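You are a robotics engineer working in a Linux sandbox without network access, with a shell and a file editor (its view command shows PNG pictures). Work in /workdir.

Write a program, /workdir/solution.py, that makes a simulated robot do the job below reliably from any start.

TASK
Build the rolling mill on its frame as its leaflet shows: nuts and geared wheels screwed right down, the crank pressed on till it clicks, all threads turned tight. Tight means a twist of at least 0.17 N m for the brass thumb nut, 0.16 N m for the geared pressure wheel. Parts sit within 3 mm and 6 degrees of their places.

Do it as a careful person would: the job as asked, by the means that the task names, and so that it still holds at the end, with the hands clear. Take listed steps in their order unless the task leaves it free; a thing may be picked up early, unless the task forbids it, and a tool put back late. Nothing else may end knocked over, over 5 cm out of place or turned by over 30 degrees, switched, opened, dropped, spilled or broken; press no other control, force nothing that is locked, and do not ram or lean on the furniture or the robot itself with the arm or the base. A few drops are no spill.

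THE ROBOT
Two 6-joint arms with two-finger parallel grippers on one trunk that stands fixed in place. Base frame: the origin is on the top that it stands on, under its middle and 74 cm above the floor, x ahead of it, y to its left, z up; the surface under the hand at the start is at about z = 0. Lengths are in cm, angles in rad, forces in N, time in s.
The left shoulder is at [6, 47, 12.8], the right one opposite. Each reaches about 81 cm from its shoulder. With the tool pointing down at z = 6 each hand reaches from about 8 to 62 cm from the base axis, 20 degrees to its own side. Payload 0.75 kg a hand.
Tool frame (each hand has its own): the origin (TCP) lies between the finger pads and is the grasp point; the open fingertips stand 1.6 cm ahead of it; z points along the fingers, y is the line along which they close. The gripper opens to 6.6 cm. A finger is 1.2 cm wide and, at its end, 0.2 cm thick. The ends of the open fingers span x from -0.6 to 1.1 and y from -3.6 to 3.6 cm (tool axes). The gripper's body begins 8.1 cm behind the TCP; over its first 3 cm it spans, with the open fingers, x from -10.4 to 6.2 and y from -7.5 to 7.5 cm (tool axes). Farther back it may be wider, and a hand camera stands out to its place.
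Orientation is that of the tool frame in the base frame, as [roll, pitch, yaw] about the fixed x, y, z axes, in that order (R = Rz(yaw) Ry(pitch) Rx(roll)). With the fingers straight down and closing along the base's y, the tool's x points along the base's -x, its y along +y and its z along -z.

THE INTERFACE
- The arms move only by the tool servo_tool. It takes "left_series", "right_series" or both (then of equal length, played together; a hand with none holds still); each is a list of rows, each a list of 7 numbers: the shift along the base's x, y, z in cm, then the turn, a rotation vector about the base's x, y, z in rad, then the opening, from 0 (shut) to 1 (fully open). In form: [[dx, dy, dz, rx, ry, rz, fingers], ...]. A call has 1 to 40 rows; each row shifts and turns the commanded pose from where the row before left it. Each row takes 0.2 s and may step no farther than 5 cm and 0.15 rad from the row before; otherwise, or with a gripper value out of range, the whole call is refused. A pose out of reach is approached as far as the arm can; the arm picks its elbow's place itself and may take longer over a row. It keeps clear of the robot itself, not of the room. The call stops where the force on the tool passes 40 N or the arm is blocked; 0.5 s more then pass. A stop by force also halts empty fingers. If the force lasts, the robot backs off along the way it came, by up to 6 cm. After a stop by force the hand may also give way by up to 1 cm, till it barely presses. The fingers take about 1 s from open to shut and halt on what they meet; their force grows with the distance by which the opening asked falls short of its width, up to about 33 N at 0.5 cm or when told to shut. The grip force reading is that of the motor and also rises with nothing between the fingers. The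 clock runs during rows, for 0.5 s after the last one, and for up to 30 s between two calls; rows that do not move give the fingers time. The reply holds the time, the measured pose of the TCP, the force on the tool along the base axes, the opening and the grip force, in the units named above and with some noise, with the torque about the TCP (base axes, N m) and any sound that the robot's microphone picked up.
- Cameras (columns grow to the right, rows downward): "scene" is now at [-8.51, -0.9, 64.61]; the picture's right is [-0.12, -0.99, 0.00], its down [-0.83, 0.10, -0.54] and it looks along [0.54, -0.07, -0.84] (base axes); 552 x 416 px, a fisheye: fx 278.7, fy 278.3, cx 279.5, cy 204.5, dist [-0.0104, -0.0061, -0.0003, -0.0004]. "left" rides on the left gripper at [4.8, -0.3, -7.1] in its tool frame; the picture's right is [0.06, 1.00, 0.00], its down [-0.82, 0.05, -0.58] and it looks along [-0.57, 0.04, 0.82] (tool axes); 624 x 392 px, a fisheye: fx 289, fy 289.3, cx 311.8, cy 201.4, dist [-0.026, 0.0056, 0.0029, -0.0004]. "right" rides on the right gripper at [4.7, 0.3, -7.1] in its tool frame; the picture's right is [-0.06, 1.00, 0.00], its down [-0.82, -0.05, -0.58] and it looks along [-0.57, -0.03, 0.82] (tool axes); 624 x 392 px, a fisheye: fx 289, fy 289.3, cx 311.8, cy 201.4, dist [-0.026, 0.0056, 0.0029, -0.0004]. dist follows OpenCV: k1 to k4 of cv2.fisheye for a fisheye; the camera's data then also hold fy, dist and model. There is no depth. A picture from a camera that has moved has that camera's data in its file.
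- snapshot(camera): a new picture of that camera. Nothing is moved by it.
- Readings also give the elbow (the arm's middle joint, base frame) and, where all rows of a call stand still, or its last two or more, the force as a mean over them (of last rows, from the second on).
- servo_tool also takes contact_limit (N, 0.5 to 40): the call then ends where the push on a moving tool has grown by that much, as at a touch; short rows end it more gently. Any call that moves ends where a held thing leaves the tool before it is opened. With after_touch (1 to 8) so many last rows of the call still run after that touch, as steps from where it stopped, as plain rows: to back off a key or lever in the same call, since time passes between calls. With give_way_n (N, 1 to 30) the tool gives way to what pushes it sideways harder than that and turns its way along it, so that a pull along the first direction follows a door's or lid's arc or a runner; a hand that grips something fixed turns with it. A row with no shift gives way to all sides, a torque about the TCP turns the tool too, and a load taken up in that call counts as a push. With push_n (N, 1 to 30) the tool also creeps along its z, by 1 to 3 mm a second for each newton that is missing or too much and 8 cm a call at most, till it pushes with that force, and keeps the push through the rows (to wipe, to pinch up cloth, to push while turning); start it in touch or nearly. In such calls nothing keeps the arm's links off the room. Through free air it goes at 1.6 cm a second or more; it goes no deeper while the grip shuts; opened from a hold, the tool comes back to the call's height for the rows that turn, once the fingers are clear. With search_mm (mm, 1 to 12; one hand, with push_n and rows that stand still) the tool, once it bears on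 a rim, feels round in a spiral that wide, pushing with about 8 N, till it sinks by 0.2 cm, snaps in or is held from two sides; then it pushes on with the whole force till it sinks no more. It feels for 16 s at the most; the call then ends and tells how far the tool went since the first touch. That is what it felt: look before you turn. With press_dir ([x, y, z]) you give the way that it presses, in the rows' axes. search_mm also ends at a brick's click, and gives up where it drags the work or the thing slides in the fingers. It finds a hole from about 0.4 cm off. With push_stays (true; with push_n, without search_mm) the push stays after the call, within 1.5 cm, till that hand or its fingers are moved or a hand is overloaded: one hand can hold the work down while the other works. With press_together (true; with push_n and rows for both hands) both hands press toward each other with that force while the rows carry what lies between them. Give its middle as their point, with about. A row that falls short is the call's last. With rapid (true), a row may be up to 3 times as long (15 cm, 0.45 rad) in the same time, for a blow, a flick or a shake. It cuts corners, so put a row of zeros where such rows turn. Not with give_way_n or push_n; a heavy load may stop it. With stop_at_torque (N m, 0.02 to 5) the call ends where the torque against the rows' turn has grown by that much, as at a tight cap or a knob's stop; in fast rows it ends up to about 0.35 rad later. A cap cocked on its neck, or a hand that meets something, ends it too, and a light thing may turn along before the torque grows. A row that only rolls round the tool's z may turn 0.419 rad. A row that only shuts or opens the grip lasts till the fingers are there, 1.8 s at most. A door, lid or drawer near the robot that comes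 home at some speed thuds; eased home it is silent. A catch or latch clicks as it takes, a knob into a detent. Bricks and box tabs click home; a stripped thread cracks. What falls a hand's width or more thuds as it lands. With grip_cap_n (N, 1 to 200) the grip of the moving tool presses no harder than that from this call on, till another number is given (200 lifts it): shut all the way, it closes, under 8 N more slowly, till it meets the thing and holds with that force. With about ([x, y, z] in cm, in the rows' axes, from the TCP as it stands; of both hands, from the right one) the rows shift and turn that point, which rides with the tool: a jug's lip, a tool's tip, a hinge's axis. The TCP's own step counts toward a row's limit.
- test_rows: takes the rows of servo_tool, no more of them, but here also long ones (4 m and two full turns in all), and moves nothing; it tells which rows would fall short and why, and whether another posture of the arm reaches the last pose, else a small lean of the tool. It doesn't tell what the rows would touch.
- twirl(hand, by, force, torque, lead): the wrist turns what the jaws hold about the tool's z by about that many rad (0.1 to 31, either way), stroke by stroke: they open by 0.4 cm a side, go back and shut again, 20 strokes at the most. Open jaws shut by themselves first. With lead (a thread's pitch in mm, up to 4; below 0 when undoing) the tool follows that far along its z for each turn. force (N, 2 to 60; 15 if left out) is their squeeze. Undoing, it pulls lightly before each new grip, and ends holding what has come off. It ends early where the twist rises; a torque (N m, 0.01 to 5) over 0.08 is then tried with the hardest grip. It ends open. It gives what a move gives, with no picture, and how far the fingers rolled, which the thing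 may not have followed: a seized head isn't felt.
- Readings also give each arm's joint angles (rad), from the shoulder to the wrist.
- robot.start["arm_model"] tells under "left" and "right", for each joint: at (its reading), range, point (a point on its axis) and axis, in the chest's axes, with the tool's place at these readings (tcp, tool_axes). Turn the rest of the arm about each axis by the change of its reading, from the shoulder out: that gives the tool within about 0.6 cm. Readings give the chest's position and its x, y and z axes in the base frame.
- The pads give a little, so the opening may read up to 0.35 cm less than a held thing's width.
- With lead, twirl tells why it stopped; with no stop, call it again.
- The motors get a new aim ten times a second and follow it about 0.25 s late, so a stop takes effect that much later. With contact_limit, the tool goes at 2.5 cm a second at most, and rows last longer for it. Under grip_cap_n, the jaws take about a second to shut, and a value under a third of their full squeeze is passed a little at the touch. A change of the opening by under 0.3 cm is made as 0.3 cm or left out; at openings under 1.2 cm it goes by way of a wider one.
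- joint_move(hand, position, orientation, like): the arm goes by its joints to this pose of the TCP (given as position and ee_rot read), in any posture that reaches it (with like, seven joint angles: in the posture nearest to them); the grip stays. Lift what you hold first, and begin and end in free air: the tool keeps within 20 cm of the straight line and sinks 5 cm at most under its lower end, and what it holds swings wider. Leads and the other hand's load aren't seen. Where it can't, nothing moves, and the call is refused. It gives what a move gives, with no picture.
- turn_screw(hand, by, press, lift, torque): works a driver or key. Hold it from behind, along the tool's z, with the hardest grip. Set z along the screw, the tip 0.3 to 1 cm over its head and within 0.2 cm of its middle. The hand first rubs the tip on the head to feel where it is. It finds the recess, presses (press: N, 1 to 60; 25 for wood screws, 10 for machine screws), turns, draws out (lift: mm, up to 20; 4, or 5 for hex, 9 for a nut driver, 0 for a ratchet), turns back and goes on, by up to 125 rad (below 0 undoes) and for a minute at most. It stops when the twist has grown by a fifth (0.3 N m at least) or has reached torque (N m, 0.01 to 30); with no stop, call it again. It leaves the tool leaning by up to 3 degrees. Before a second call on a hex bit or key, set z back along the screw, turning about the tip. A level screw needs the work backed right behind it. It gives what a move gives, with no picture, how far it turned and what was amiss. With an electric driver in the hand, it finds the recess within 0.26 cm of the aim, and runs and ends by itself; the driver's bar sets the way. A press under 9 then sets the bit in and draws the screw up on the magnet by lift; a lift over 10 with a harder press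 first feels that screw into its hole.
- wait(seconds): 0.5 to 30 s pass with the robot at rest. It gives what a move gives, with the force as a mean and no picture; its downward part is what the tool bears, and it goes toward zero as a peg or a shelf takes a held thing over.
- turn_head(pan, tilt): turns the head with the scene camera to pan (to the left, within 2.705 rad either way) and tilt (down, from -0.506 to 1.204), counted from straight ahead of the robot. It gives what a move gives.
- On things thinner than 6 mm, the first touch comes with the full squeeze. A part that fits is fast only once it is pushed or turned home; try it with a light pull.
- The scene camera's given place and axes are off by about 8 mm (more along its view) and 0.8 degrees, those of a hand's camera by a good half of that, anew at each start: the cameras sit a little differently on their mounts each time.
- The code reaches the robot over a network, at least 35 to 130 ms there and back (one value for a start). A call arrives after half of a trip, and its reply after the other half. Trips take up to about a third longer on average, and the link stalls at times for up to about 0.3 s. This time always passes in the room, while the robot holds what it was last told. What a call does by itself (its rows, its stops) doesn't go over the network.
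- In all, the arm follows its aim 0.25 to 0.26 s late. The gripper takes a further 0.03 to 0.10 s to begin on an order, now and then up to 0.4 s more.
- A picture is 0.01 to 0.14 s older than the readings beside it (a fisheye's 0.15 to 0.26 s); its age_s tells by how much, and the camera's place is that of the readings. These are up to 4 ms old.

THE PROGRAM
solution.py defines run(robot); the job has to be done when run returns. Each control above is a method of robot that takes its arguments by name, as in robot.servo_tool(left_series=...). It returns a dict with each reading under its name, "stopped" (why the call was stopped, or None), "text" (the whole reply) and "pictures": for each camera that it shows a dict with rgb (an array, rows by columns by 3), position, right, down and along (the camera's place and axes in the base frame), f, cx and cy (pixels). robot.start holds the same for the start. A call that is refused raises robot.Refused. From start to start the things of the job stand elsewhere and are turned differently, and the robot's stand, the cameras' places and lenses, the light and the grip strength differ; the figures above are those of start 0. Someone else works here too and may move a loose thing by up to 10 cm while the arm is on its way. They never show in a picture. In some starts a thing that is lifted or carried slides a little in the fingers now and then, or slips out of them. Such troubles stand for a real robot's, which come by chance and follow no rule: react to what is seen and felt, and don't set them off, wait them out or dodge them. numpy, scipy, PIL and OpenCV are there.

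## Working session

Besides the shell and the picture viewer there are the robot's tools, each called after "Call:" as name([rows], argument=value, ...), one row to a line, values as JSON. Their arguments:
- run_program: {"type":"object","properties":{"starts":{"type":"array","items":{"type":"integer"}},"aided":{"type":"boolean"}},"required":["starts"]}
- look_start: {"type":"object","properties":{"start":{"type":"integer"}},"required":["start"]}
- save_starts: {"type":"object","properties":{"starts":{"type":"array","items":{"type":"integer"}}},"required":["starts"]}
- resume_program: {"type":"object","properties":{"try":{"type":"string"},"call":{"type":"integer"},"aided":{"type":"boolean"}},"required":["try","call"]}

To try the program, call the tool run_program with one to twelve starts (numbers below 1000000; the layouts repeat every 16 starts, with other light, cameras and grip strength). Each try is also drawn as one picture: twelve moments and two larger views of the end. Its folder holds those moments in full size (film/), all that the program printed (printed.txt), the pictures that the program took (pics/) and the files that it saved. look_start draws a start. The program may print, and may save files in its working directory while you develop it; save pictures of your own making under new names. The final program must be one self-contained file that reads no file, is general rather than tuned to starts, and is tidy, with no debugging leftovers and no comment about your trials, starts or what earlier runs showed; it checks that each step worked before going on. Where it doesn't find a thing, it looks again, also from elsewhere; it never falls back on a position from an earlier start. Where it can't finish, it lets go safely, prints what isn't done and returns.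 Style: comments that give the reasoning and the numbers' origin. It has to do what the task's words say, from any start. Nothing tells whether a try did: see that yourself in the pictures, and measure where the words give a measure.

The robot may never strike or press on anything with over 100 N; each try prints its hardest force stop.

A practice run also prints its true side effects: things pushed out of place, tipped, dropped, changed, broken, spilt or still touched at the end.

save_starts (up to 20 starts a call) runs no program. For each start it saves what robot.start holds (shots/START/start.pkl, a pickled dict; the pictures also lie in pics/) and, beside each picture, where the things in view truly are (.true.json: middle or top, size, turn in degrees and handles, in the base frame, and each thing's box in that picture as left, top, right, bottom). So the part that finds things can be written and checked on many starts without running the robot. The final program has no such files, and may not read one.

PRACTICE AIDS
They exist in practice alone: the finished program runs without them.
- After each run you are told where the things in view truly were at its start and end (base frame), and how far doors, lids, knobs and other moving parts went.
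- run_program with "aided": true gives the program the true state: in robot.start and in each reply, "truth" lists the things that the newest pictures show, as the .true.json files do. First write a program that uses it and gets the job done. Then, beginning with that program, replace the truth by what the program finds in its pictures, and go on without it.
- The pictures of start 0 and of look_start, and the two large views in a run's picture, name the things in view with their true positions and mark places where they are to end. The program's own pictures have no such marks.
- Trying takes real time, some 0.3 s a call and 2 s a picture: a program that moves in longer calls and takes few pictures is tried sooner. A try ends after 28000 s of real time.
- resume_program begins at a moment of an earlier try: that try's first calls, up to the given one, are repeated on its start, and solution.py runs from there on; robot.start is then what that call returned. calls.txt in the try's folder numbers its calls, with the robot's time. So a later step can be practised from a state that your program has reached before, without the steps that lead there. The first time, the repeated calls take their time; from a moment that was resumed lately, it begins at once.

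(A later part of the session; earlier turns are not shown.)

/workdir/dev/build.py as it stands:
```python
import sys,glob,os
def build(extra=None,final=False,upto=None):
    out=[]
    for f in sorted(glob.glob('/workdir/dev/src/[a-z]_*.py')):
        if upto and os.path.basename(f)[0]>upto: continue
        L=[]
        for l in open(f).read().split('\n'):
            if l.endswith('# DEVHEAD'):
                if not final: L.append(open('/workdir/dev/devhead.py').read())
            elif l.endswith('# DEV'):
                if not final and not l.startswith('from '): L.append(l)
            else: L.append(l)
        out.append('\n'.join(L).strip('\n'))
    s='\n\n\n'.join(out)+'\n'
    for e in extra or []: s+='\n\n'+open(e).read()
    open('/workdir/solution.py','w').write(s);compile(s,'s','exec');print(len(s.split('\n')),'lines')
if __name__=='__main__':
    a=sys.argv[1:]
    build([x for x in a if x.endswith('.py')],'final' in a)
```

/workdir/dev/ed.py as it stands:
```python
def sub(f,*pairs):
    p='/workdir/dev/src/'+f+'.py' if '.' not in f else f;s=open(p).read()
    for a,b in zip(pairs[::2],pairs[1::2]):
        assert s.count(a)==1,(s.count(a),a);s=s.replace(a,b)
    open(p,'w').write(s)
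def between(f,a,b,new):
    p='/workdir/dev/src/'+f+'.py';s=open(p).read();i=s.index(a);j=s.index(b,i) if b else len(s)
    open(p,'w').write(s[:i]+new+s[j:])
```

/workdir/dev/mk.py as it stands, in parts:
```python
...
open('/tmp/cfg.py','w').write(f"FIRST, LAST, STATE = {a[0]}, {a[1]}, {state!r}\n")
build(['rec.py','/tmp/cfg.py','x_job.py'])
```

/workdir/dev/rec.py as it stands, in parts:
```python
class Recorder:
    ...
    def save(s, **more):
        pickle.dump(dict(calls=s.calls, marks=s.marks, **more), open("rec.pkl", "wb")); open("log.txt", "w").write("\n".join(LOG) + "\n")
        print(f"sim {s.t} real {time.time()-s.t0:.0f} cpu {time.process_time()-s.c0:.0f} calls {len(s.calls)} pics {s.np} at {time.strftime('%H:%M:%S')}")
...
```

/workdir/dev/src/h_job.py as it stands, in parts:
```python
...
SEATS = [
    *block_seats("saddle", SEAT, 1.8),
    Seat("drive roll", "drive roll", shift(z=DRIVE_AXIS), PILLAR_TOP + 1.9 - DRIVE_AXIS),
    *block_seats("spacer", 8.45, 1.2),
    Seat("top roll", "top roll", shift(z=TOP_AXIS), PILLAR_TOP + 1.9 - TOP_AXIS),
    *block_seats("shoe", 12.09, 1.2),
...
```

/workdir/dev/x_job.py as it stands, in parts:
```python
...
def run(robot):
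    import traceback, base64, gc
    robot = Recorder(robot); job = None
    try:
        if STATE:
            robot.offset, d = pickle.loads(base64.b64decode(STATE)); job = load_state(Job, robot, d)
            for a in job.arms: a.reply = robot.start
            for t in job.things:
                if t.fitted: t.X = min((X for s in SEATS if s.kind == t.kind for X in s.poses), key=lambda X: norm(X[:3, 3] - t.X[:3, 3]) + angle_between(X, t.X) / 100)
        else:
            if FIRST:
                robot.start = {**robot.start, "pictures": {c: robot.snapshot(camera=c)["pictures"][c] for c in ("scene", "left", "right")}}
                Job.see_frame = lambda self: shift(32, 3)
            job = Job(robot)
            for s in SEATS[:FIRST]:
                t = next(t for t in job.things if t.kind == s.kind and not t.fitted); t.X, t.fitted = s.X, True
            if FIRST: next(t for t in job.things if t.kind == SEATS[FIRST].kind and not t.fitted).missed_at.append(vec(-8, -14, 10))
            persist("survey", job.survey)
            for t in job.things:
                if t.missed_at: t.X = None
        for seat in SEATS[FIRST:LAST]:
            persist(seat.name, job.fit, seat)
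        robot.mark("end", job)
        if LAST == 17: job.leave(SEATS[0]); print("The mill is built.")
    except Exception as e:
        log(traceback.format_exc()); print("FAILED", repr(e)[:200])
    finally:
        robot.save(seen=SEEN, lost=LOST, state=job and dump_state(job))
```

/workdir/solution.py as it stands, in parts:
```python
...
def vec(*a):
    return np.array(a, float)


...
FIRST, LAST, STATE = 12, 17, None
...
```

View /workdir/pics/a.png

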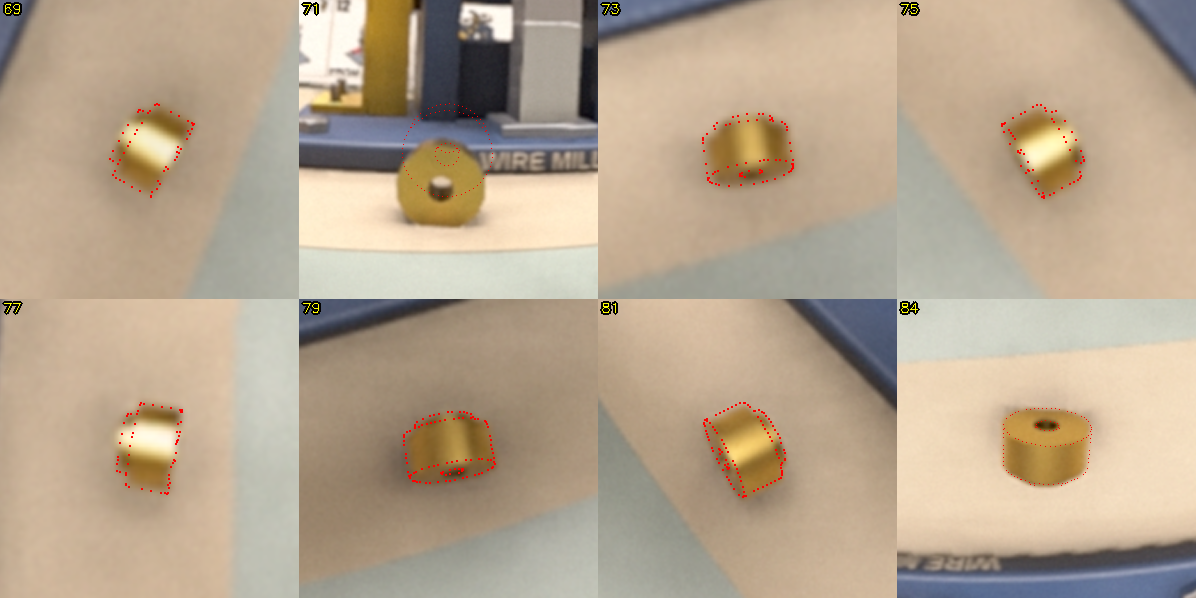

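```bash
cd /workdir/dev; grep -v "^frame\|^go \|snap\|^find" ../runs/034_start109/log.txt | sed -n '/===== tee handle/,/===== crank/p' | cut -c1-150 | sed 's/0\././g' | head -40; sed -n '/^class Seat/,/^class Handler/p' src/g_hand.py; sed -n 114,119p src/c_models.py
```

```text
===== tee handle 0 1617.20 394
plan tee handle picks 76 ends 38 both 7
fetch tee handle right lean 44.99 [.  .  6.1] [ 15.23 -21.62   2.89] tilt .03 relay False
  anew 5.99 5.94
locate tee .59 .86 132.00 [ .05  .04 -.11] .17
locate tee .56 .81 16.00 [-.09  .01 -.02] .17
pick error [.05 .05 .01]
grip 1.26 1.38 33.00
lifted 5 [-.06  .12  4.91] [1.0, .9, -4.3]
held tee .35 .83 15.00 [ .14  .01  .05  .61 -.37  .83]
held tee .33 .81 149.00 [ .08  .02  .09  .21  1.3  -.2 ]
steer [-.   -.14 -.22 -.71  .33 -.03] [2.8, 11.8, 2.1] 1.30
held tee .33 .79 149.00 [ .01 -.01 -.03 -.13 -.17 -.  ]
offer [-.02 -.14 -.21 -.62  .17  .06]
steer [.02 .08 .06 .05 .05 .03] [.5, .8, -2.1] 1.30
steer [ .03  .15 -.04  .22  .05 -.22] [1.6, 3.4, .1] 1.30
steer [-.02  .07  .13  .34  .03 -.04] [1.4, 11.0, 2.4] 1.30
steer [-.01  .08  .41  .54 -.06 -.29] [1.1, 3.9, 2.8] 1.30
steer [-.02 -.07  .48  .61 -.19  .03] [-1.0, -5.2, -5.0] 1.30
held tee .33 .81 15.50 [ .01 -.01 -.    .12  .56  .12]
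steer [-.04  .04 -.45 -.05  .07  .25] [1.4, 6.2, 3.0] 1.30
steer [ .01  .07  .12  .21 -.01 -.07] [1.2, 7.7, 3.7] 1.30
steer [ .01  .08  .15  .34 -.03 -.46] [1.0, 6.5, 1.1] 1.30
entered after 2
steer [-.02  .09  .26  .53 -.12 -.64] [2.2, 8.9, .0] 1.30
sits .08 .10 128.50 .51 .14 .09 .07 .05 .05 .06 .05
===== crank 0 1659.30 423
class Seat:
    """Where a part belongs. It goes there along its own -z and meets its place `entry` cm before.

    It is brought to `berth` (in its own axes, from that entry) first. It may be let go up to `drop`
    cm early, where it is guided and the fingers can't follow. It sits when its point `gauge` is
    within `limit` cm of its place (the task allows 0.3 cm and 6 degrees)."""

    def __init__(self, name, kind, X, entry, drop=0.0, berth=(0, 0, 2.8), gauge=(0, 0, 0), limit=0.3):
        self.name, self.kind, self.X, self.entry, self.drop, self.berth = name, kind, X, entry, drop, vec(*berth)
        self.gauge, self.limit = vec(*gauge), limit
        self.poses = [X @ turn(EZ, yaw) for yaw in range(0, 360, max(int(TURN_PERIOD.get(kind, 360)), 30))]

    def misfit(self, X):
        """How far (cm) a part at X is out of this seat, and by how many degrees."""
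        off, axis = inv(self.X) @ X, 1 if "roll" in self.kind else 2
        distance = norm(apply(off, self.gauge) - self.gauge)
        if self.kind in (*THREADED, "tee", "crank") or axis == 1:    # these may stand at any turn
            return distance, math.degrees(math.acos(min(off[axis, axis], 1)))
        return distance, min(angle_between(X, Y) for Y in self.poses)

    def has(self, X):
        """Whether a part at X is in this seat, or on the thread or stub that will guide it there."""
        along = (inv(self.X) @ X)[2, 3].clip(0, self.entry) if self.kind in (*THREADED, "crank") else 0
        distance, angle = self.misfit(pose(-along * self.X[:3, 2]) @ X)
        return distance < self.limit and angle < 6


class Handler(Cell):
SHAPES["wheel"].core = next(q for q in SHAPES["wheel"].prisms if q.paint == "black")
SHAPES["guide"].core = SHAPES["guide"].prisms[2]      # its tray, for its column mirrors the mat
SHAPES["guard"].bulk = [SHAPES["guard"].prisms[0], box(-2.59, 2.59, -2.22, -0.12, 0, 13.39, None)]    # to keep clear of
TURN_PERIOD = {"saddle": 180, "spacer": 180, "shoe": 180, "bridge": 180, "tee": 180, "cradle": 180, "holder": 180,
               "nut": 1, "wheel": 360 / 22}      # after what turn about its z a kind looks the same again
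```

```bash
cd /workdir/dev; cp src_bak_032/h_job.py /tmp/h_old.py; python - <<'E'
from ed import sub
sub('x_job.py','''            if FIRST: next(t for t in job.things if t.kind == SEATS[FIRST].kind and not t.fitted).missed_at.append(vec(-8, -14, 10))
''','')
E
python build.py final; python lint.py | head; cp ../solution.py final_v3.py
```

```text
2244 lines
unused defs []
unused attrs set()
unused globals ['_']
unused in seen_edges {'eye'}
unused in set_on {'seat'}
long []
['log(', 'open(', 'open(']
```

Call:
run_program(starts=[117,119,120,121,122,123,124,126], aided=false)

```text
start 117: the program ran to its end; ended at 1415 s after 876 calls; force stops 0; side effects: none; picture: runs/035_start117/film.png
truly, at the start (base frame, cm): bronze bearing saddle middle [15.4, 6.2, 1.2], turned 1.0 degrees; bronze bearing saddle middle [40.0, 28.3, 1.2], turned -150.0 degrees; long drive roll middle [22.6, 25.0, 2.8], turned 6.0 degrees; white bearing spacer middle [42.4, 38.4, 1.8], turned 19.0 degrees; white bearing spacer middle [52.9, 28.3, 1.8], turned -115.0 degrees; short top roll middle [29.0, 26.6, 2.8], turned 6.0 degrees; black bearing shoe middle [10.4, 9.2, 1.2], turned -36.0 degrees; black bearing shoe middle [35.1, 37.7, 1.2], turned -84.0 degrees; mill bridge middle [17.4, -3.5, 2.4], turned 170.0 degrees; pinion tee handle middle [46.5, -17.5, 6.5], turned 90.0 degrees; gear guard middle [45.9, -0.1, 6.7], turned 107.0 degrees; feed guide middle [31.1, -14.2, 4.8], turned -66.0 degrees; brass thumb nut middle [15.8, -15.1, 0.7], turned 41.0 degrees; geared pressure wheel middle [46.5, -10.5, 3.5], turned 90.0 degrees; brass thumb nut middle [26.8, -22.1, 0.7], turned 124.0 degrees; geared pressure wheel middle [45.9, -32.5, 3.0],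 turned 2.0 degrees
truly, at the end (base frame, cm): long drive roll middle [32.0, 2.9, 8.5], turned 0.0 degrees; white bearing spacer middle [32.0, -1.1, 10.3], turned -90.0 degrees; short top roll middle [32.0, 3.9, 12.1], turned 0.0 degrees; black bearing shoe middle [32.0, 7.2, 13.3], turned 90.0 degrees; black bearing shoe middle [32.0, -1.1, 13.3], turned 90.0 degrees; mill bridge middle [32.0, 3.0, 17.4], turned 90.0 degrees; pinion tee handle middle [32.0, 3.1, 19.9], turned 90.0 degrees; gear guard middle [32.0, 10.7, 7.9], turned -90.0 degrees; feed guide middle [27.4, 3.0, 6.0], turned -90.0 degrees; brass thumb nut middle [29.3, 7.1, 16.9], turned 43.0 degrees; geared pressure wheel middle [32.0, 7.1, 17.5], turned 107.0 degrees; brass thumb nut middle [34.7, -1.1, 16.9], turned 104.0 degrees; geared pressure wheel middle [32.0, -1.1, 17.5], turned -5.0 degrees; mill crank middle [32.0, -5.3, 5.7], turned 171.0 degrees; small acrylic sign middle [28.7, -43.5, 3.5], turned -90.0 degrees; stepped plywood cheek middle [39.0, -40.5, 10.9], turned -90.0 degrees
The mill is built.

start 119: the program ran to its end; ended at 1373 s after 801 calls; force stops 0; side effects: none; picture: runs/035_start119/film.png
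truly, at the start (base frame, cm): bronze bearing saddle middle [46.3, 3.3, 1.2], turned 164.0 degrees; bronze bearing saddle middle [46.0, 16.6, 1.2], turned 0.0 degrees; long drive roll middle [26.8, 16.7, 2.8], turned -28.0 degrees; white bearing spacer middle [44.7, -6.5, 1.8], turned 36.0 degrees; white bearing spacer middle [31.5, 29.0, 1.8], turned 74.0 degrees; short top roll middle [33.0, 14.4, 2.8], turned -28.0 degrees; black bearing shoe middle [40.6, 23.7, 1.2], turned -6.0 degrees; black bearing shoe middle [38.0, 34.2, 1.2], turned 156.0 degrees; mill bridge middle [27.7, -25.8, 2.4], turned -105.0 degrees; pinion tee handle middle [46.0, -24.5, 6.5], turned 89.0 degrees; gear guard middle [38.5, -22.7, 6.7], turned -90.0 degrees; feed guide middle [38.8, -16.0, 4.8], turned 97.0 degrees; brass thumb nut middle [11.5, -19.0, 0.7], turned -53.0 degrees; geared pressure wheel middle [46.1, -17.5, 3.5], turned 89.0 degrees; brass thumb nut middle [3.0, -14.4, 0.7], turned -151.0 degrees; geared pressure wheel middle [53.6, -43.3, 3.0], turned -19.0 degrees
truly, at the end (base frame, cm): bronze bearing saddle middle [32.0, -2.8, 7.4], turned -90.0 degrees; long drive roll middle [32.0, -7.1, 8.5], turned 0.0 degrees; white bearing spacer middle [32.0, -2.8, 10.3], turned -90.0 degrees; short top roll middle [32.0, -6.4, 12.1], turned 0.0 degrees; black bearing shoe middle [32.0, -11.1, 13.3], turned -90.0 degrees; mill bridge middle [32.1, -7.0, 17.4], turned -90.0 degrees; pinion tee handle middle [32.1, -7.0, 19.9], turned 90.0 degrees; gear guard middle [31.9, 0.7, 7.9], turned -90.0 degrees; feed guide middle [27.4, -7.0, 6.0], turned -90.0 degrees; brass thumb nut middle [34.7, -11.1, 16.9], turned -103.0 degrees; geared pressure wheel middle [32.1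, -11.1, 17.5], turned 77.0 degrees; brass thumb nut middle [29.3, -2.9, 16.9], turned 147.0 degrees; geared pressure wheel middle [32.1, -2.9, 17.5], turned -21.0 degrees; mill crank middle [32.2, -15.3, 5.7], turned 0.0 degrees; white painted spool middle [20.0, -43.5, 2.2], turned 90.0 degrees; brass finial middle [29.0, -43.5, 1.1], turned 90.0 degrees
gear side shoe: the shoe is not where it was
The mill is built.

start 120: the program ran to its end; ended at 1401 s after 812 calls; force stops 0; side effects: none; picture: runs/035_start120/film.png
truly, at the start (base frame, cm): bronze bearing saddle middle [33.3, 28.8, 1.2], turned 0.0 degrees; bronze bearing saddle middle [57.5, 25.8, 1.2], turned -24.0 degrees; long drive roll middle [14.6, 14.4, 2.8], turned -39.0 degrees; white bearing spacer middle [43.8, 26.4, 1.8], turned -153.0 degrees; white bearing spacer middle [39.5, 17.5, 1.8], turned 27.0 degrees; short top roll middle [20.3, 11.0, 2.8], turned -39.0 degrees; black bearing shoe middle [43.0, 10.7, 1.2], turned 24.0 degrees; black bearing shoe middle [47.1, -1.9, 1.2], turned 171.0 degrees; mill bridge middle [30.2, -28.2, 2.4], turned -74.0 degrees; pinion tee handle middle [46.5, -27.5, 6.5], turned 90.0 degrees; gear guard middle [18.5, -10.2, 6.7], turned 19.0 degrees; feed guide middle [41.4, -42.7, 4.8], turned -24.0 degrees; brass thumb nut middle [15.4, -16.9, 0.7], turned 74.0 degrees; geared pressure wheel middle [46.3, -12.0, 3.0], turned -75.0 degrees; brass thumb nut middle [7.1, -15.7, 0.7], turned 54.0 degrees; geared pressure wheel middle [55.7, -37.1, 3.0], turned 130.0 degrees
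truly, at the end (base frame, cm): bronze bearing saddle middle [32.0, -2.8, 7.4], turned -90.0 degrees; long drive roll middle [32.0, -7.1, 8.5], turned 0.0 degrees; short top roll middle [32.0, -6.1, 12.1], turned 0.0 degrees; black bearing shoe middle [32.0, -11.1, 13.3], turned -89.0 degrees; mill bridge middle [32.0, -6.9, 17.4], turned -90.0 degrees; pinion tee handle middle [32.0, -6.9, 19.9], turned 90.0 degrees; gear guard middle [32.1, 0.8, 7.9], turned -90.0 degrees; feed guide middle [27.4, -7.0, 6.0], turned -90.0 degrees; brass thumb nut middle [29.3, -2.9, 16.9], turned 55.0 degrees; geared pressure wheel middle [32.0, -11.0, 17.5], turned -38.0 degrees; brass thumb nut middle [34.7, -11.1, 16.9], turned 17.0 degrees; geared pressure wheel middle [32.0, -2.8, 17.5], turned 171.0 degrees; mill crank middle [32.1, -15.3, 5.7], turned 0.0 degrees; white painted spool middle [20.0, -43.5, 2.2], turned 90.0 degrees; brass finial middle [29.0, -43.5, 1.1], turned 90.0 degrees; yellow flannel cloth middle [31.7, 50.2, 1.6], its own corners [[33.8, 39.2, 0.1], [30.8, 47.5, 0.1], [23.3, 56.2, 0.1], [39.4, 52.4, 0.1]], 27% lying open
crank side saddle: the saddle slipped out of the fingers
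The mill is built.

start 121: the program ran to its end; ended at 1465 s after 862 calls; force stops 1, the hardest at 48 N; side effects: none; picture: runs/035_start121/film.png
truly, at the start (base frame, cm): bronze bearing saddle middle [54.1, 35.0, 1.2], turned -71.0 degrees; bronze bearing saddle middle [11.0, 12.7, 1.2], turned 26.0 degrees; long drive roll middle [16.1, 25.9, 2.8], turned 32.0 degrees; white bearing spacer middle [47.7, 25.6, 1.8], turned 152.0 degrees; white bearing spacer middle [46.2, -0.3, 1.8], turned -84.0 degrees; short top roll middle [21.1, 30.3, 2.8], turned 32.0 degrees; black bearing shoe middle [44.4, 13.2, 1.2], turned 11.0 degrees; black bearing shoe middle [43.9, 6.1, 1.2], turned 107.0 degrees; mill bridge middle [27.5, -14.1, 2.4], turned 174.0 degrees; pinion tee handle middle [46.8, -14.7, 6.5], turned 83.0 degrees; gear guard middle [20.0, 5.6, 6.7], turned 43.0 degrees; feed guide middle [22.6, -25.2, 4.8], turned -30.0 degrees; brass thumb nut middle [20.9, -0.9, 0.7], turned 155.0 degrees; geared pressure wheel middle [47.6, -7.8, 3.5], turned 83.0 degrees; brass thumb nut middle [5.5, -8.6, 0.7], turned -60.0 degrees; geared pressure wheel middle [46.9, -31.4, 3.0], turned -37.0 degrees
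truly, at the end (base frame, cm): long drive roll middle [32.0, 3.0, 8.5], turned 0.0 degrees; white bearing spacer middle [32.0, -1.1, 10.3], turned -89.0 degrees; short top roll middle [32.0, 4.0, 12.1], turned 0.0 degrees; black bearing shoe middle [32.0, 7.2, 13.3], turned 90.0 degrees; black bearing shoe middle [32.0, -1.1, 13.3], turned 90.0 degrees; mill bridge middle [32.0, 3.0, 17.4], turned -90.0 degrees; pinion tee handle middle [32.0, 3.0, 19.9], turned 89.0 degrees; gear guard middle [31.9, 10.8, 7.9], turned -90.0 degrees; feed guide middle [27.3, 3.0, 6.0], turned -90.0 degrees; brass thumb nut middle [29.3, 7.1, 16.9], turned -107.0 degrees; geared pressure wheel middle [32.0, -1.1, 17.5], turned 66.0 degrees; brass thumb nut middle [34.7, -1.1, 16.9], turned -108.0 degrees; geared pressure wheel middle [32.0, 7.1, 17.5], turned -38.0 degrees; mill crank middle [32.1, -5.3, 5.7], turned 1.0 degrees; small acrylic sign middle [28.7, -43.5, 3.5], turned -90.0 degrees; stepped plywood cheek middle [39.0, -40.5, 10.9], turned -90.0 degrees
feed guide: the guide slipped out of the fingers
feed guide: the hand met something on its way to the guide
feed guide: the fingers shut to 4.3 cm on the guide, which is 2.18 cm wide
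The mill is built.

start 122: the program ran to its end; ended at 1273 s after 771 calls; force stops 0; side effects: none; picture: runs/035_start122/film.png
truly, at the start (base frame, cm): bronze bearing saddle middle [12.2, 16.5, 1.2], turned 1.0 degrees; bronze bearing saddle middle [4.2, 32.2, 1.2], turned -115.0 degrees; long drive roll middle [31.4, 33.7, 2.8], turned 8.0 degrees; white bearing spacer middle [17.6, 21.5, 1.8], turned 15.0 degrees; white bearing spacer middle [23.1, 34.4, 1.8], turned -147.0 degrees; short top roll middle [37.8, 35.6, 2.8], turned 8.0 degrees; black bearing shoe middle [46.1, 22.2, 1.2], turned 62.0 degrees; black bearing shoe middle [45.1, 39.9, 1.2], turned 143.0 degrees; mill bridge middle [30.7, -6.2, 2.4], turned -96.0 degrees; pinion tee handle middle [45.8, -6.3, 6.5], turned 93.0 degrees; gear guard middle [45.9, 9.8, 6.7], turned 159.0 degrees; feed guide middle [11.9, -9.0, 4.8], turned 63.0 degrees; brass thumb nut middle [17.7, 4.9, 0.7], turned 106.0 degrees; geared pressure wheel middle [45.4, 0.7, 3.5], turned 93.0 degrees; brass thumb nut middle [8.0, 2.6, 0.7], turned 43.0 degrees; geared pressure wheel middle [45.4, -21.5, 3.0], turned -110.0 degrees
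truly, at the end (base frame, cm): long drive roll middle [32.0, 12.9, 8.5], turned 0.0 degrees; white bearing spacer middle [32.0, 8.9, 10.3], turned -90.0 degrees; short top roll middle [32.1, 13.8, 12.1], turned 0.0 degrees; black bearing shoe middle [32.0, 17.1, 13.3], turned 90.0 degrees; black bearing shoe middle [32.0, 8.9, 13.3], turned -89.0 degrees; mill bridge middle [31.9, 13.0, 17.4], turned 90.0 degrees; pinion tee handle middle [31.9, 13.0, 19.9], turned 90.0 degrees; gear guard middle [31.9, 20.8, 7.9], turned -90.0 degrees; feed guide middle [27.3, 13.0, 6.0], turned -90.0 degrees; brass thumb nut middle [29.3, 17.1, 16.9], turned 77.0 degrees; geared pressure wheel middle [31.9, 8.9, 17.5], turned 109.0 degrees; geared pressure wheel middle [31.9, 17.1, 17.5], turned -89.0 degrees; mill crank middle [32.1, 4.7, 5.7], turned 1.0 degrees; small acrylic sign middle [28.7, -33.5, 3.5], turned -90.0 degrees; stepped plywood cheek middle [39.0, -36.5, 10.9], turned -90.0 degrees; stepped plywood cheek middle [39.0, -30.5, 10.9], turned -90.0 degrees
crank side shoe: the shoe slipped out of the fingers
crank side nut: the fingers shut to 0.0 cm on the nut, which is 2.27 cm wide
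The mill is built.

start 123: the program ran to its end; ended at 1608 s after 964 calls; force stops 1, the hardest at 40 N; side effects: none; picture: runs/035_start123/film.png
truly, at the start (base frame, cm): bronze bearing saddle middle [10.8, 21.9, 1.2], turned -142.0 degrees; bronze bearing saddle middle [46.0, 6.6, 1.2], turned -170.0 degrees; long drive roll middle [24.4, 24.8, 2.8], turned 4.0 degrees; white bearing spacer middle [34.3, 42.0, 1.8], turned -86.0 degrees; white bearing spacer middle [51.2, 32.9, 1.8], turned -14.0 degrees; short top roll middle [31.0, 26.2, 2.8], turned 4.0 degrees; black bearing shoe middle [42.6, 29.1, 1.2], turned -73.0 degrees; black bearing shoe middle [10.3, 28.6, 1.2], turned -62.0 degrees; mill bridge middle [12.1, 6.5, 2.4], turned 80.0 degrees; pinion tee handle middle [44.7, -18.5, 6.5], turned 100.0 degrees; gear guard middle [45.8, 15.4, 6.7], turned 116.0 degrees; feed guide middle [9.3, -5.8, 4.8], turned 43.0 degrees; brass thumb nut middle [18.0, -11.2, 0.7], turned 113.0 degrees; geared pressure wheel middle [43.5, -11.6, 3.5], turned 100.0 degrees; brass thumb nut middle [26.7, -18.8, 0.7], turned 70.0 degrees; geared pressure wheel middle [45.0, -28.7, 3.0], turned -131.0 degrees
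truly, at the end (base frame, cm): long drive roll middle [32.0, 2.9, 8.5], turned 0.0 degrees; white bearing spacer middle [32.0, -1.2, 10.3], turned 90.0 degrees; short top roll middle [32.0, 3.9, 12.1], turned 0.0 degrees; black bearing shoe middle [32.0, 7.2, 13.3], turned -90.0 degrees; black bearing shoe middle [32.0, -1.2, 13.3], turned 90.0 degrees; mill bridge middle [32.0, 3.0, 17.4], turned 91.0 degrees; pinion tee handle middle [32.0, 3.1, 19.9], turned 90.0 degrees; gear guard middle [31.9, 10.8, 7.9], turned -90.0 degrees; feed guide middle [27.3, 3.0, 6.0], turned -90.0 degrees; brass thumb nut middle [34.7, -1.1, 16.9], turned 90.0 degrees; geared pressure wheel middle [32.1, -1.1, 17.5], turned 63.0 degrees; brass thumb nut middle [29.3, 7.1, 16.9], turned 93.0 degrees; geared pressure wheel middle [31.9, 7.1, 17.5], turned -106.0 degrees; mill crank middle [32.0, -5.3, 5.7], turned -180.0 degrees; small acrylic sign middle [28.7, -43.5, 3.5], turned -90.0 degrees; stepped plywood cheek middle [39.0, -40.5, 10.9], turned -90.0 degrees
bridge: the bridge slipped out of the fingers
bridge: the bridge is not where it was
gear side nut: the nut slipped out of the fingers
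gear side nut: the gear side nut does not catch its thread
crank side nut: the fingers shut to 0.0 cm on the nut, which is 2.27 cm wide
The mill is built.

start 124: the program ran to its end; ended at 1333 s after 803 calls; force stops 0; side effects: none; picture: runs/035_start124/film.png
truly, at the start (base frame, cm): bronze bearing saddle middle [50.7, 27.3, 1.2], turned -174.0 degrees; bronze bearing saddle middle [34.9, 29.4, 1.2], turned -57.0 degrees; long drive roll middle [17.9, 17.5, 2.8], turned 1.0 degrees; white bearing spacer middle [18.7, -4.5, 1.8], turned -30.0 degrees; white bearing spacer middle [45.9, -1.0, 1.8], turned -146.0 degrees; short top roll middle [24.5, 18.6, 2.8], turned 1.0 degrees; black bearing shoe middle [20.9, -17.3, 1.2], turned -71.0 degrees; black bearing shoe middle [32.8, 22.5, 1.2], turned 134.0 degrees; mill bridge middle [7.4, -27.0, 2.4], turned -83.0 degrees; pinion tee handle middle [46.2, -21.9, 6.5], turned 82.0 degrees; gear guard middle [30.8, -23.7, 6.7], turned 128.0 degrees; feed guide middle [10.3, -10.6, 4.8], turned 56.0 degrees; brass thumb nut middle [20.7, -22.4, 0.7], turned -68.0 degrees; geared pressure wheel middle [45.3, -11.1, 3.0], turned -52.0 degrees; brass thumb nut middle [15.7, -27.4, 0.7], turned 60.0 degrees; geared pressure wheel middle [45.1, -33.7, 3.0], turned 66.0 degrees
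truly, at the end (base frame, cm): long drive roll middle [32.1, -7.0, 8.5], turned 0.0 degrees; short top roll middle [32.0, -6.1, 12.1], turned 0.0 degrees; black bearing shoe middle [32.1, -11.1, 13.3], turned 90.0 degrees; mill bridge middle [32.0, -7.0, 17.4], turned -90.0 degrees; pinion tee handle middle [31.9, -6.9, 19.9], turned 90.0 degrees; gear guard middle [32.0, 0.7, 7.9], turned -90.0 degrees; feed guide middle [27.3, -7.0, 6.0], turned -90.0 degrees; brass thumb nut middle [29.3, -2.9, 16.9], turned -90.0 degrees; geared pressure wheel middle [32.0, -11.1, 17.5], turned -84.0 degrees; brass thumb nut middle [34.7, -11.1, 16.9], turned 40.0 degrees; geared pressure wheel middle [32.0, -2.9, 17.5], turned 61.0 degrees; mill crank middle [32.1, -15.3, 5.7], turned 1.0 degrees; white painted spool middle [20.0, -43.5, 2.2], turned 90.0 degrees; brass finial middle [29.0, -43.5, 1.1], turned 90.0 degrees; stepped plywood cheek middle [39.0, -50.5, 10.9], turned -90.0 degrees; blue painted spool middle [20.0, -49.3, 2.2], turned 90.0 degrees
crank side shoe: the shoe is not where it was
The mill is built.

start 126: the program ran to its end; ended at 636 s after 407 calls; force stops 0; side effects: none; picture: runs/035_start126/film.png
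truly, at the start (base frame, cm): bronze bearing saddle middle [47.5, 26.6, 1.2], turned -69.0 degrees; bronze bearing saddle middle [56.7, 51.8, 1.2], turned -78.0 degrees; long drive roll middle [23.6, 50.3, 2.8], turned -8.0 degrees; white bearing spacer middle [40.2, 50.8, 1.8], turned -24.0 degrees; white bearing spacer middle [41.1, 31.8, 1.8], turned 166.0 degrees; short top roll middle [30.2, 50.3, 2.8], turned -8.0 degrees; black bearing shoe middle [43.2, 43.0, 1.2], turned -152.0 degrees; black bearing shoe middle [3.4, 32.6, 1.2], turned -115.0 degrees; mill bridge middle [4.7, 20.0, 2.4], turned -66.0 degrees; pinion tee handle middle [46.7, -0.3, 6.5], turned 91.0 degrees; gear guard middle [37.7, 4.8, 6.7], turned -161.0 degrees; feed guide middle [25.2, -4.8, 4.8], turned 152.0 degrees; brass thumb nut middle [16.3, 19.5, 0.7], turned 22.0 degrees; geared pressure wheel middle [44.6, 15.3, 3.0], turned 132.0 degrees; brass thumb nut middle [19.1, 7.9, 0.7], turned 53.0 degrees; geared pressure wheel middle [50.4, -8.5, 3.0], turned -78.0 degrees
truly, at the end (base frame, cm): long drive roll middle [32.0, 22.9, 8.5], turned -1.0 degrees; white bearing spacer middle [32.0, 18.9, 10.3], turned -91.0 degrees; short top roll middle [32.0, 23.7, 12.1], turned 0.0 degrees; black bearing shoe middle [32.0, 27.1, 13.3], turned -90.0 degrees; black bearing shoe middle [32.0, 18.9, 13.3], turned 89.0 degrees; mill bridge middle [4.7, 20.0, 2.4], turned -66.0 degrees; pinion tee handle middle [46.7, -0.3, 6.5], turned 91.0 degrees; gear guard middle [31.9, 30.7, 7.9], turned -90.0 degrees; feed guide middle [15.4, -3.7, 2.5], turned -135.0 degrees; brass thumb nut middle [16.3, 19.5, 0.7], turned 22.0 degrees; geared pressure wheel middle [44.6, 15.3, 3.0],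 turned 132.0 degrees; brass thumb nut middle [19.1, 7.9, 0.7], turned 53.0 degrees; geared pressure wheel middle [50.4, -8.5, 3.0], turned -78.0 degrees; mill crank middle [37.4, -5.4, 2.9], turned 107.0 degrees; purple painted spool middle [20.0, -36.7, 2.2], turned 90.0 degrees; red painted spool middle [20.0, -42.5, 2.2], turned 90.0 degrees
feed guide: the guide slipped out of the fingers
feed guide: the fingers shut to 3.5 cm on the guide, which is 2.36 cm wide
feed guide: the fingers shut to 3.5 cm on the guide, which is 2.36 cm wide
feed guide: the fingers shut to 3.5 cm on the guide, which is 2.36 cm wide
feed guide: the fingers shut to 3.5 cm on the guide, which is 2.36 cm wide
feed guide: the fingers shut to 3.6 cm on the guide, which is 2.36 cm wide
feed guide: the fingers shut to 3.5 cm on the guide, which is 2.36 cm wide
feed guide: the fingers shut to 3.5 cm on the guide, which is 2.36 cm wide
feed guide: the fingers shut to 3.6 cm on the guide, which is 2.36 cm wide
feed guide: the fingers shut to 3.6 cm on the guide, which is 2.36 cm wide
Stopped: ten tries at the feed guide have failed. Not done: feed guide, bridge, gear side nut, crank side nut, gear side wheel, crank side wheel, tee handle, crank.
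```

```bash
cd /workdir/runs/035_start126; cat > /workdir/dev/sheet.py <<'E'
import sys,glob
from PIL import Image, ImageDraw
run,a,b=sys.argv[1],int(sys.argv[2]),int(sys.argv[3]); cols=int(sys.argv[4]) if sys.argv[4:] else 4; step=int(sys.argv[5]) if sys.argv[5:] else 1
fs=sorted(glob.glob(f'/workdir/runs/{run}/pics/*.png'),key=lambda f:int(f.split('/')[-1].split('_')[0]))
print(len(fs)); fs=fs[a:(b or None):step]
w=1560//cols;h=w*392//624
W=Image.new('RGB',(w*cols,h*-(-len(fs)//cols)))
for i,f in enumerate(fs):
    im=Image.open(f).resize((w,h)); ImageDraw.Draw(im).text((2,2),f.split('/')[-1],fill=(255,0,0)); W.paste(im,((i%cols)*w,(i//cols)*h))
W.save('/workdir/pics/a.png')
E
python /workdir/dev/sheet.py 035_start126 -28 0 5; cd /workdir/dev; sed -n 1,88p src/g_hand.py; sed -n 112,196p src/g_hand.py; sed -n '/def guide_shape/,/^$/p' src/c_models.py
```

```text
105
from f_cell import *  # DEV
# ------------------------------------------------------------------------------------------------
# Handling: how each part can be held, which hand takes it, and how it is taken up and set down.
# ------------------------------------------------------------------------------------------------
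ACROSS_X, ACROSS_Y, ACROSS_Z = [turn(EZ, 90), turn(EZ, -90)], [np.eye(4), turn(EZ, 180)], [turn(EX, 90), turn(EX, -90)]
ALL_ROUND = [turn(EZ, yaw) for yaw in range(0, 360, 30)]


def block_holds(z, height):
    return ([((0, 0, z), 0.55, 2.31, ACROSS_Y), ((0, 0, height / 2), 0.35, 2.31, ACROSS_Y)]
            + [((0, s, height / 2), 0.55, 3.97, ACROSS_X) for s in SIGNS]
            + [((1.3 * s, 0, height / 2), 0.4, height, ACROSS_Z) for s in SIGNS])


# Where the pads can go on each kind: the point, how far the tips reach beyond it, the width there
# and the lines along which they may close.  A part is fitted by its first; the others serve to
# stand it up again after a fall.
HOLDS = {
    "saddle": block_holds(1.15, 2.28), "spacer": block_holds(2.3, 3.64), "shoe": block_holds(1.65, 2.27),
    "drive roll": [((0, 0, 0), 0.7, 3.48, ACROSS_X)],
    "top roll": [((0, 0, 0), 0.7, 3.48, ACROSS_X)],
    "guard": [((0, -0.7, 11.9), 0.9, 5.18, ACROSS_X)] + [((0, -1.1, z), 0.4, 5.18, ACROSS_X) for z in (2.5, 7)]
    + [((2.4 * s, -1.17, 7), 0.7, 2.1, ACROSS_Y) for s in SIGNS],
    "guide": [((-0.3, 0, 9.1), 0.9, 4.78, ACROSS_Y), ((0, 0, 4.6), 0.6, 2.36, ACROSS_Y),
              ((0, 0, 4.6), 0.6, 2.18, ACROSS_X)],
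    "bridge": [((0, 0, 0.75), 0.45, 3.6, ACROSS_X)]
    + [((2.5 * u, HOUSING_Y * s, 0.7), 0.15, 2.4, ACROSS_Y) for u in SIGNS for s in SIGNS],
    "nut": [((0, 0, 0.9), 0.45, 2.27, ALL_ROUND)] + [((0, 0, z), 0.15, 2.27, ALL_ROUND) for z in (0.6, 0.95)],
    "wheel": [((0, 0, 5.15), 1.1, 5.66, ALL_ROUND), ((0, 0, 4.9), 0.3, 5.66, ACROSS_Y),
              ((0, 0, 2.8), 0.5, 0.96, ALL_ROUND)],
    "tee": [((0, 0, 6.1), 0.9, 1.38, ACROSS_Y), ((0, 0, 3.5), 0.4, 2.84, ALL_ROUND)],
    "crank": [((0, 0, 1.25), 0.6, 2.36, ACROSS_Y), ((0, 0, 1), 0.4, 2.0, ACROSS_Z),
              ((5.68, 0, 2.6), 0.15, 1.7, ACROSS_X + ACROSS_Y)],
}
THREADED = ("nut", "wheel")
# What gets turned is held on the tool's axis, and so, for room, are the rolls.
PAD_PLACE = {"nut": 0.0, "wheel": 0.0, "drive roll": 0.1, "top roll": 0.1}
WEIGHT = {"drive roll": 5, "top roll": 5}      # N, from the force readings; the others weigh about 1
LEAST_GAP, MOST_EASE = 0.15, 5.0        # cm between hand and room; degrees of lean to gain reach
SEAT_EASE = {"guard": 1.0, "guide": 1.5, "bridge": 2.0}     # degrees that put a long part's end 0.25 cm out
APPROACH = 2.6                          # the fingers come the last so many cm along their own axis
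AWKWARD, RELAY_EFFORT = 15, 10          # efforts: a plain reach is about 1, a leant one at full stretch 15
HAND_SPAN = 14                          # a part farther off than this is not in the hand's way


class Grasp:
    """One way to hold a kind. T is the tool's pose in its axes; `rests` are those it allows."""

    def __init__(self, kind, hold, R, for_fitting):
        point, depth, self.width, _ = hold
        self.T = pose(point) @ R @ DOWN @ shift(-(PAD_PLACE.get(kind, PAD_X) if for_fitting else PAD_X), 0, depth - TIP)
        self.point, self.for_fitting = vec(*point), for_fitting and (kind not in THREADED or tilt_of(R) < 1)
        self.wide, self.loose = min(self.width + 1.8, FULL_OPENING), min(self.width + 0.7, FULL_OPENING)
        self.hand = apply(self.T, np.vstack([Fingers(self.loose).hull(), HAND_BODY]))
        # The guard's pins show only from the side of its foot, the tee's lower end only from under its bar.
        x, _, z = apply(self.T, HAND_CAMERA)
        self.blind = {"guard": self.T[1, 0] < 0, "tee": z > 1.7 * abs(x)}.get(kind, False)
        self.rests = {i for i, rest in enumerate(RESTS[kind])
                      if (rest @ self.T)[2, 2] < -0.3 and apply(rest, self.hand)[:, 2].min() > LEAST_GAP}

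    def as_held(self, hold):
        other = copy.copy(self)
        other.T = inv(hold)
        return other


@functools.cache
def grasps(kind):
    """Each hold with the fingers leant all round the line they close along, where the part lets them."""
    itself = Room([(SHAPES[kind].prisms, shift(z=50))])
    every = [Grasp(kind, hold, R @ turn(EY, lean), hold is HOLDS[kind][0])
             for hold in HOLDS[kind] for R in hold[3] for lean in np.arange(-180, 180, 11.25)]
    return [grasp for grasp in every if grasp.rests and itself.gaps(grasp.hand + 50 * EZ).min() > 0.1]


def lean_of(T):
    """How far (degrees) a tool's fingers are from pointing straight down."""
    return 180 - tilt_of(T)


def best(efforts, count):
    return {way: efforts[way] for way in sorted(efforts, key=efforts.get)[:count] if efforts[way] < math.inf}


class Seat:
    """Where a part belongs. It goes there along its own -z and meets its place `entry` cm before.

    It is brought to `berth` (in its own axes, from that entry) first. It may be let go up to `drop`
class Handler(Cell):
    # ---- planning ----

    @staticmethod
    def effort(arm, room, poses, grasp, opening, leeway=0.0, most_ease=MOST_EASE):
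        """How awkward it is for an arm to have a thing at each of these poses in turn (inf: it can't)."""
        postures, ease, lean = [], 0.0, lean_of(poses[0] @ grasp.T)
        for X in poses if lean < 72 else ():
            T = arm.eased(X @ grasp.T, apply(X, grasp.point))
            ease = max(ease, angle_between(T, X @ grasp.T))
            postures.append(arm.joints(T) if ease < most_ease * (1 + 2 * leeway) else None)
            if postures[-1] is None:
                return math.inf
        gap = arm.gaps(room, postures, opening).min() + leeway if postures else 0
        if gap < LEAST_GAP:
            return math.inf
        slack, stretch = min(map(arm.slack, postures)), max(0.75 - postures[0][2], 0)
        return (ease / 3 + 0.1 / (slack + 0.05) + 3 * stretch + 0.15 / gap
                + 0.03 * postures[0][5] ** 2 + (lean / 30) ** 2)

    @staticmethod
    def lift(room, thing, X):
        """How far a thing has to go straight up to be out of what it lies in; the tee sits on a peg."""
        heights, skin = np.arange(5 if thing.kind == "tee" else 3, 16), apply(X, thing.shape.skin[::5])
        gaps = room.gaps(skin + heights[:, None, None] * EZ).min(1)
        return heights[np.argmax(gaps > 0.7)]

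    def bench_ways(self, thing, X, among=None):
        """The effort for each (arm, grasp) that can take the thing up at X, or set it down there."""
        room = self.room(thing)
        lifted = shift(z=self.lift(room, thing, X)) @ X
        return best({(arm, g): self.effort(arm, room, [X, lifted, pose(-APPROACH * (X @ g.T)[:3, 2]) @ X], g, g.wide)
                     for arm, g in among or itertools.product(self.arms, grasps(thing.kind))}, None)

    def seat_effort(self, arm, room, seat, grasp, leeway=0.0):
        """The least effort with which a thing so held goes into its seat, and the pose that it takes."""
        return min(((self.effort(arm, room, [X @ shift(z=seat.drop), X @ shift(z=seat.entry + 0.7)],
                                 grasp, grasp.loose, leeway, SEAT_EASE.get(seat.kind, MOST_EASE)), X)
                    for X in seat.poses), key=lambda pair: pair[0])

    def plan(self, thing, seat):
        """The effort, arm and grasp for taking a thing up, and where it must first be set down again.

        Where no grasp suits both ends well, the thing is laid where a suitable one can take it. Failing
        that, it is laid so that it can be turned into such a position next, and so on."""
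        room, picks, kind = self.room(thing), self.bench_ways(thing, thing.X), thing.kind
        goals = best({(arm, g): 2 * self.seat_effort(arm, room, seat, g)[0] + 4 * g.blind
                      for arm in self.arms for g in grasps(kind) if g.for_fitting and 0 in g.rests}, None)
        picks = {way: effort + 3 * thing.failed.count(way) + 1.5 * (not way[1].for_fitting)
                 for way, effort in picks.items()}
        log("plan", seat.name, "picks", len(picks), "ends", len(goals), "both", len(picks.keys() & goals.keys()))  # DEV
        plans = [(picks[way] + goals[way], *way, None) for way in picks if way in goals]
        for steps in (1, 2, 3):
            if not picks or any(effort < AWKWARD or steps > 1 for effort, *_ in plans):
                break
            for i, rest in enumerate(RESTS[kind]):
                brings, takes = (best({way: effort + (lean_of(rest @ way[1].T) / 30) ** 2
                                       for way, effort in ways.items() if i in way[1].rests}, 12)
                                 for ways in (picks, goals))
                found = self.relays(thing, rest, brings, takes) if brings and takes else ()
                plans += [(RELAY_EFFORT * steps + effort, *more) for effort, *more in itertools.islice(found, 24)]
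            rests = set().union(*(g.rests for _, g in goals))
            goals = {(arm, g): 0 for g in grasps(kind) for arm in self.arms if g.rests & rests}
        return min(plans, key=lambda p: p[0], default=None)

    def relays(self, thing, rest, brings, takes):
        """Places where one of the ways `brings` can lay a thing so that one of `takes` gets it."""
        for X in itertools.islice(self.clear_places(thing, rest), 320):
            puts = self.bench_ways(thing, X, brings)
            again = puts and self.bench_ways(thing, X, takes)
            if again:
                way = min(puts, key=lambda w: brings[w] + puts[w])
                yield brings[way] + puts[way] + min(again[w] + takes[w] for w in again), *way, X

    def clear_places(self, thing, rest):
        """Poses on bare bench, 2.5 cm clear all round; first those that both arms reach well."""
        room, spots = self.room(thing), apply(self.base, grid(10, 44, -34, 34, 4))
        skin, middle = thing.shape.skin[::len(thing.shape.skin) // 60], apply(rest, thing.shape.middle)
        for spot in sorted(spots, key=lambda p: norm(p - apply(self.base, vec(18, 0, 0)))):
            for yaw in range(0, 360, 45):
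                X = flat(*spot[:2], yaw) @ shift(*-middle[:2]) @ rest
                if room.gaps(np.maximum(apply(X, skin), (-99, -99, 2.6))).min() > 2.5:
                    yield X

    # ---- taking up and setting down ----
def guide_shape():
    return Shape([box(-1.6, 1.6, -2, 2, 0, 0.48, "steel"), box(-1.09, 1.09, -1.18, 1.18, 0.48, 8.62, "steel"),
                  box(-1.36, 3.48, -2.39, 2.39, 8.62, 8.96, "steel")]
                 + [box(-1.36, 2.79, s * 2.13, s * 2.39, 8.96, 9.54, "steel") for s in SIGNS], gap=0.15)
```

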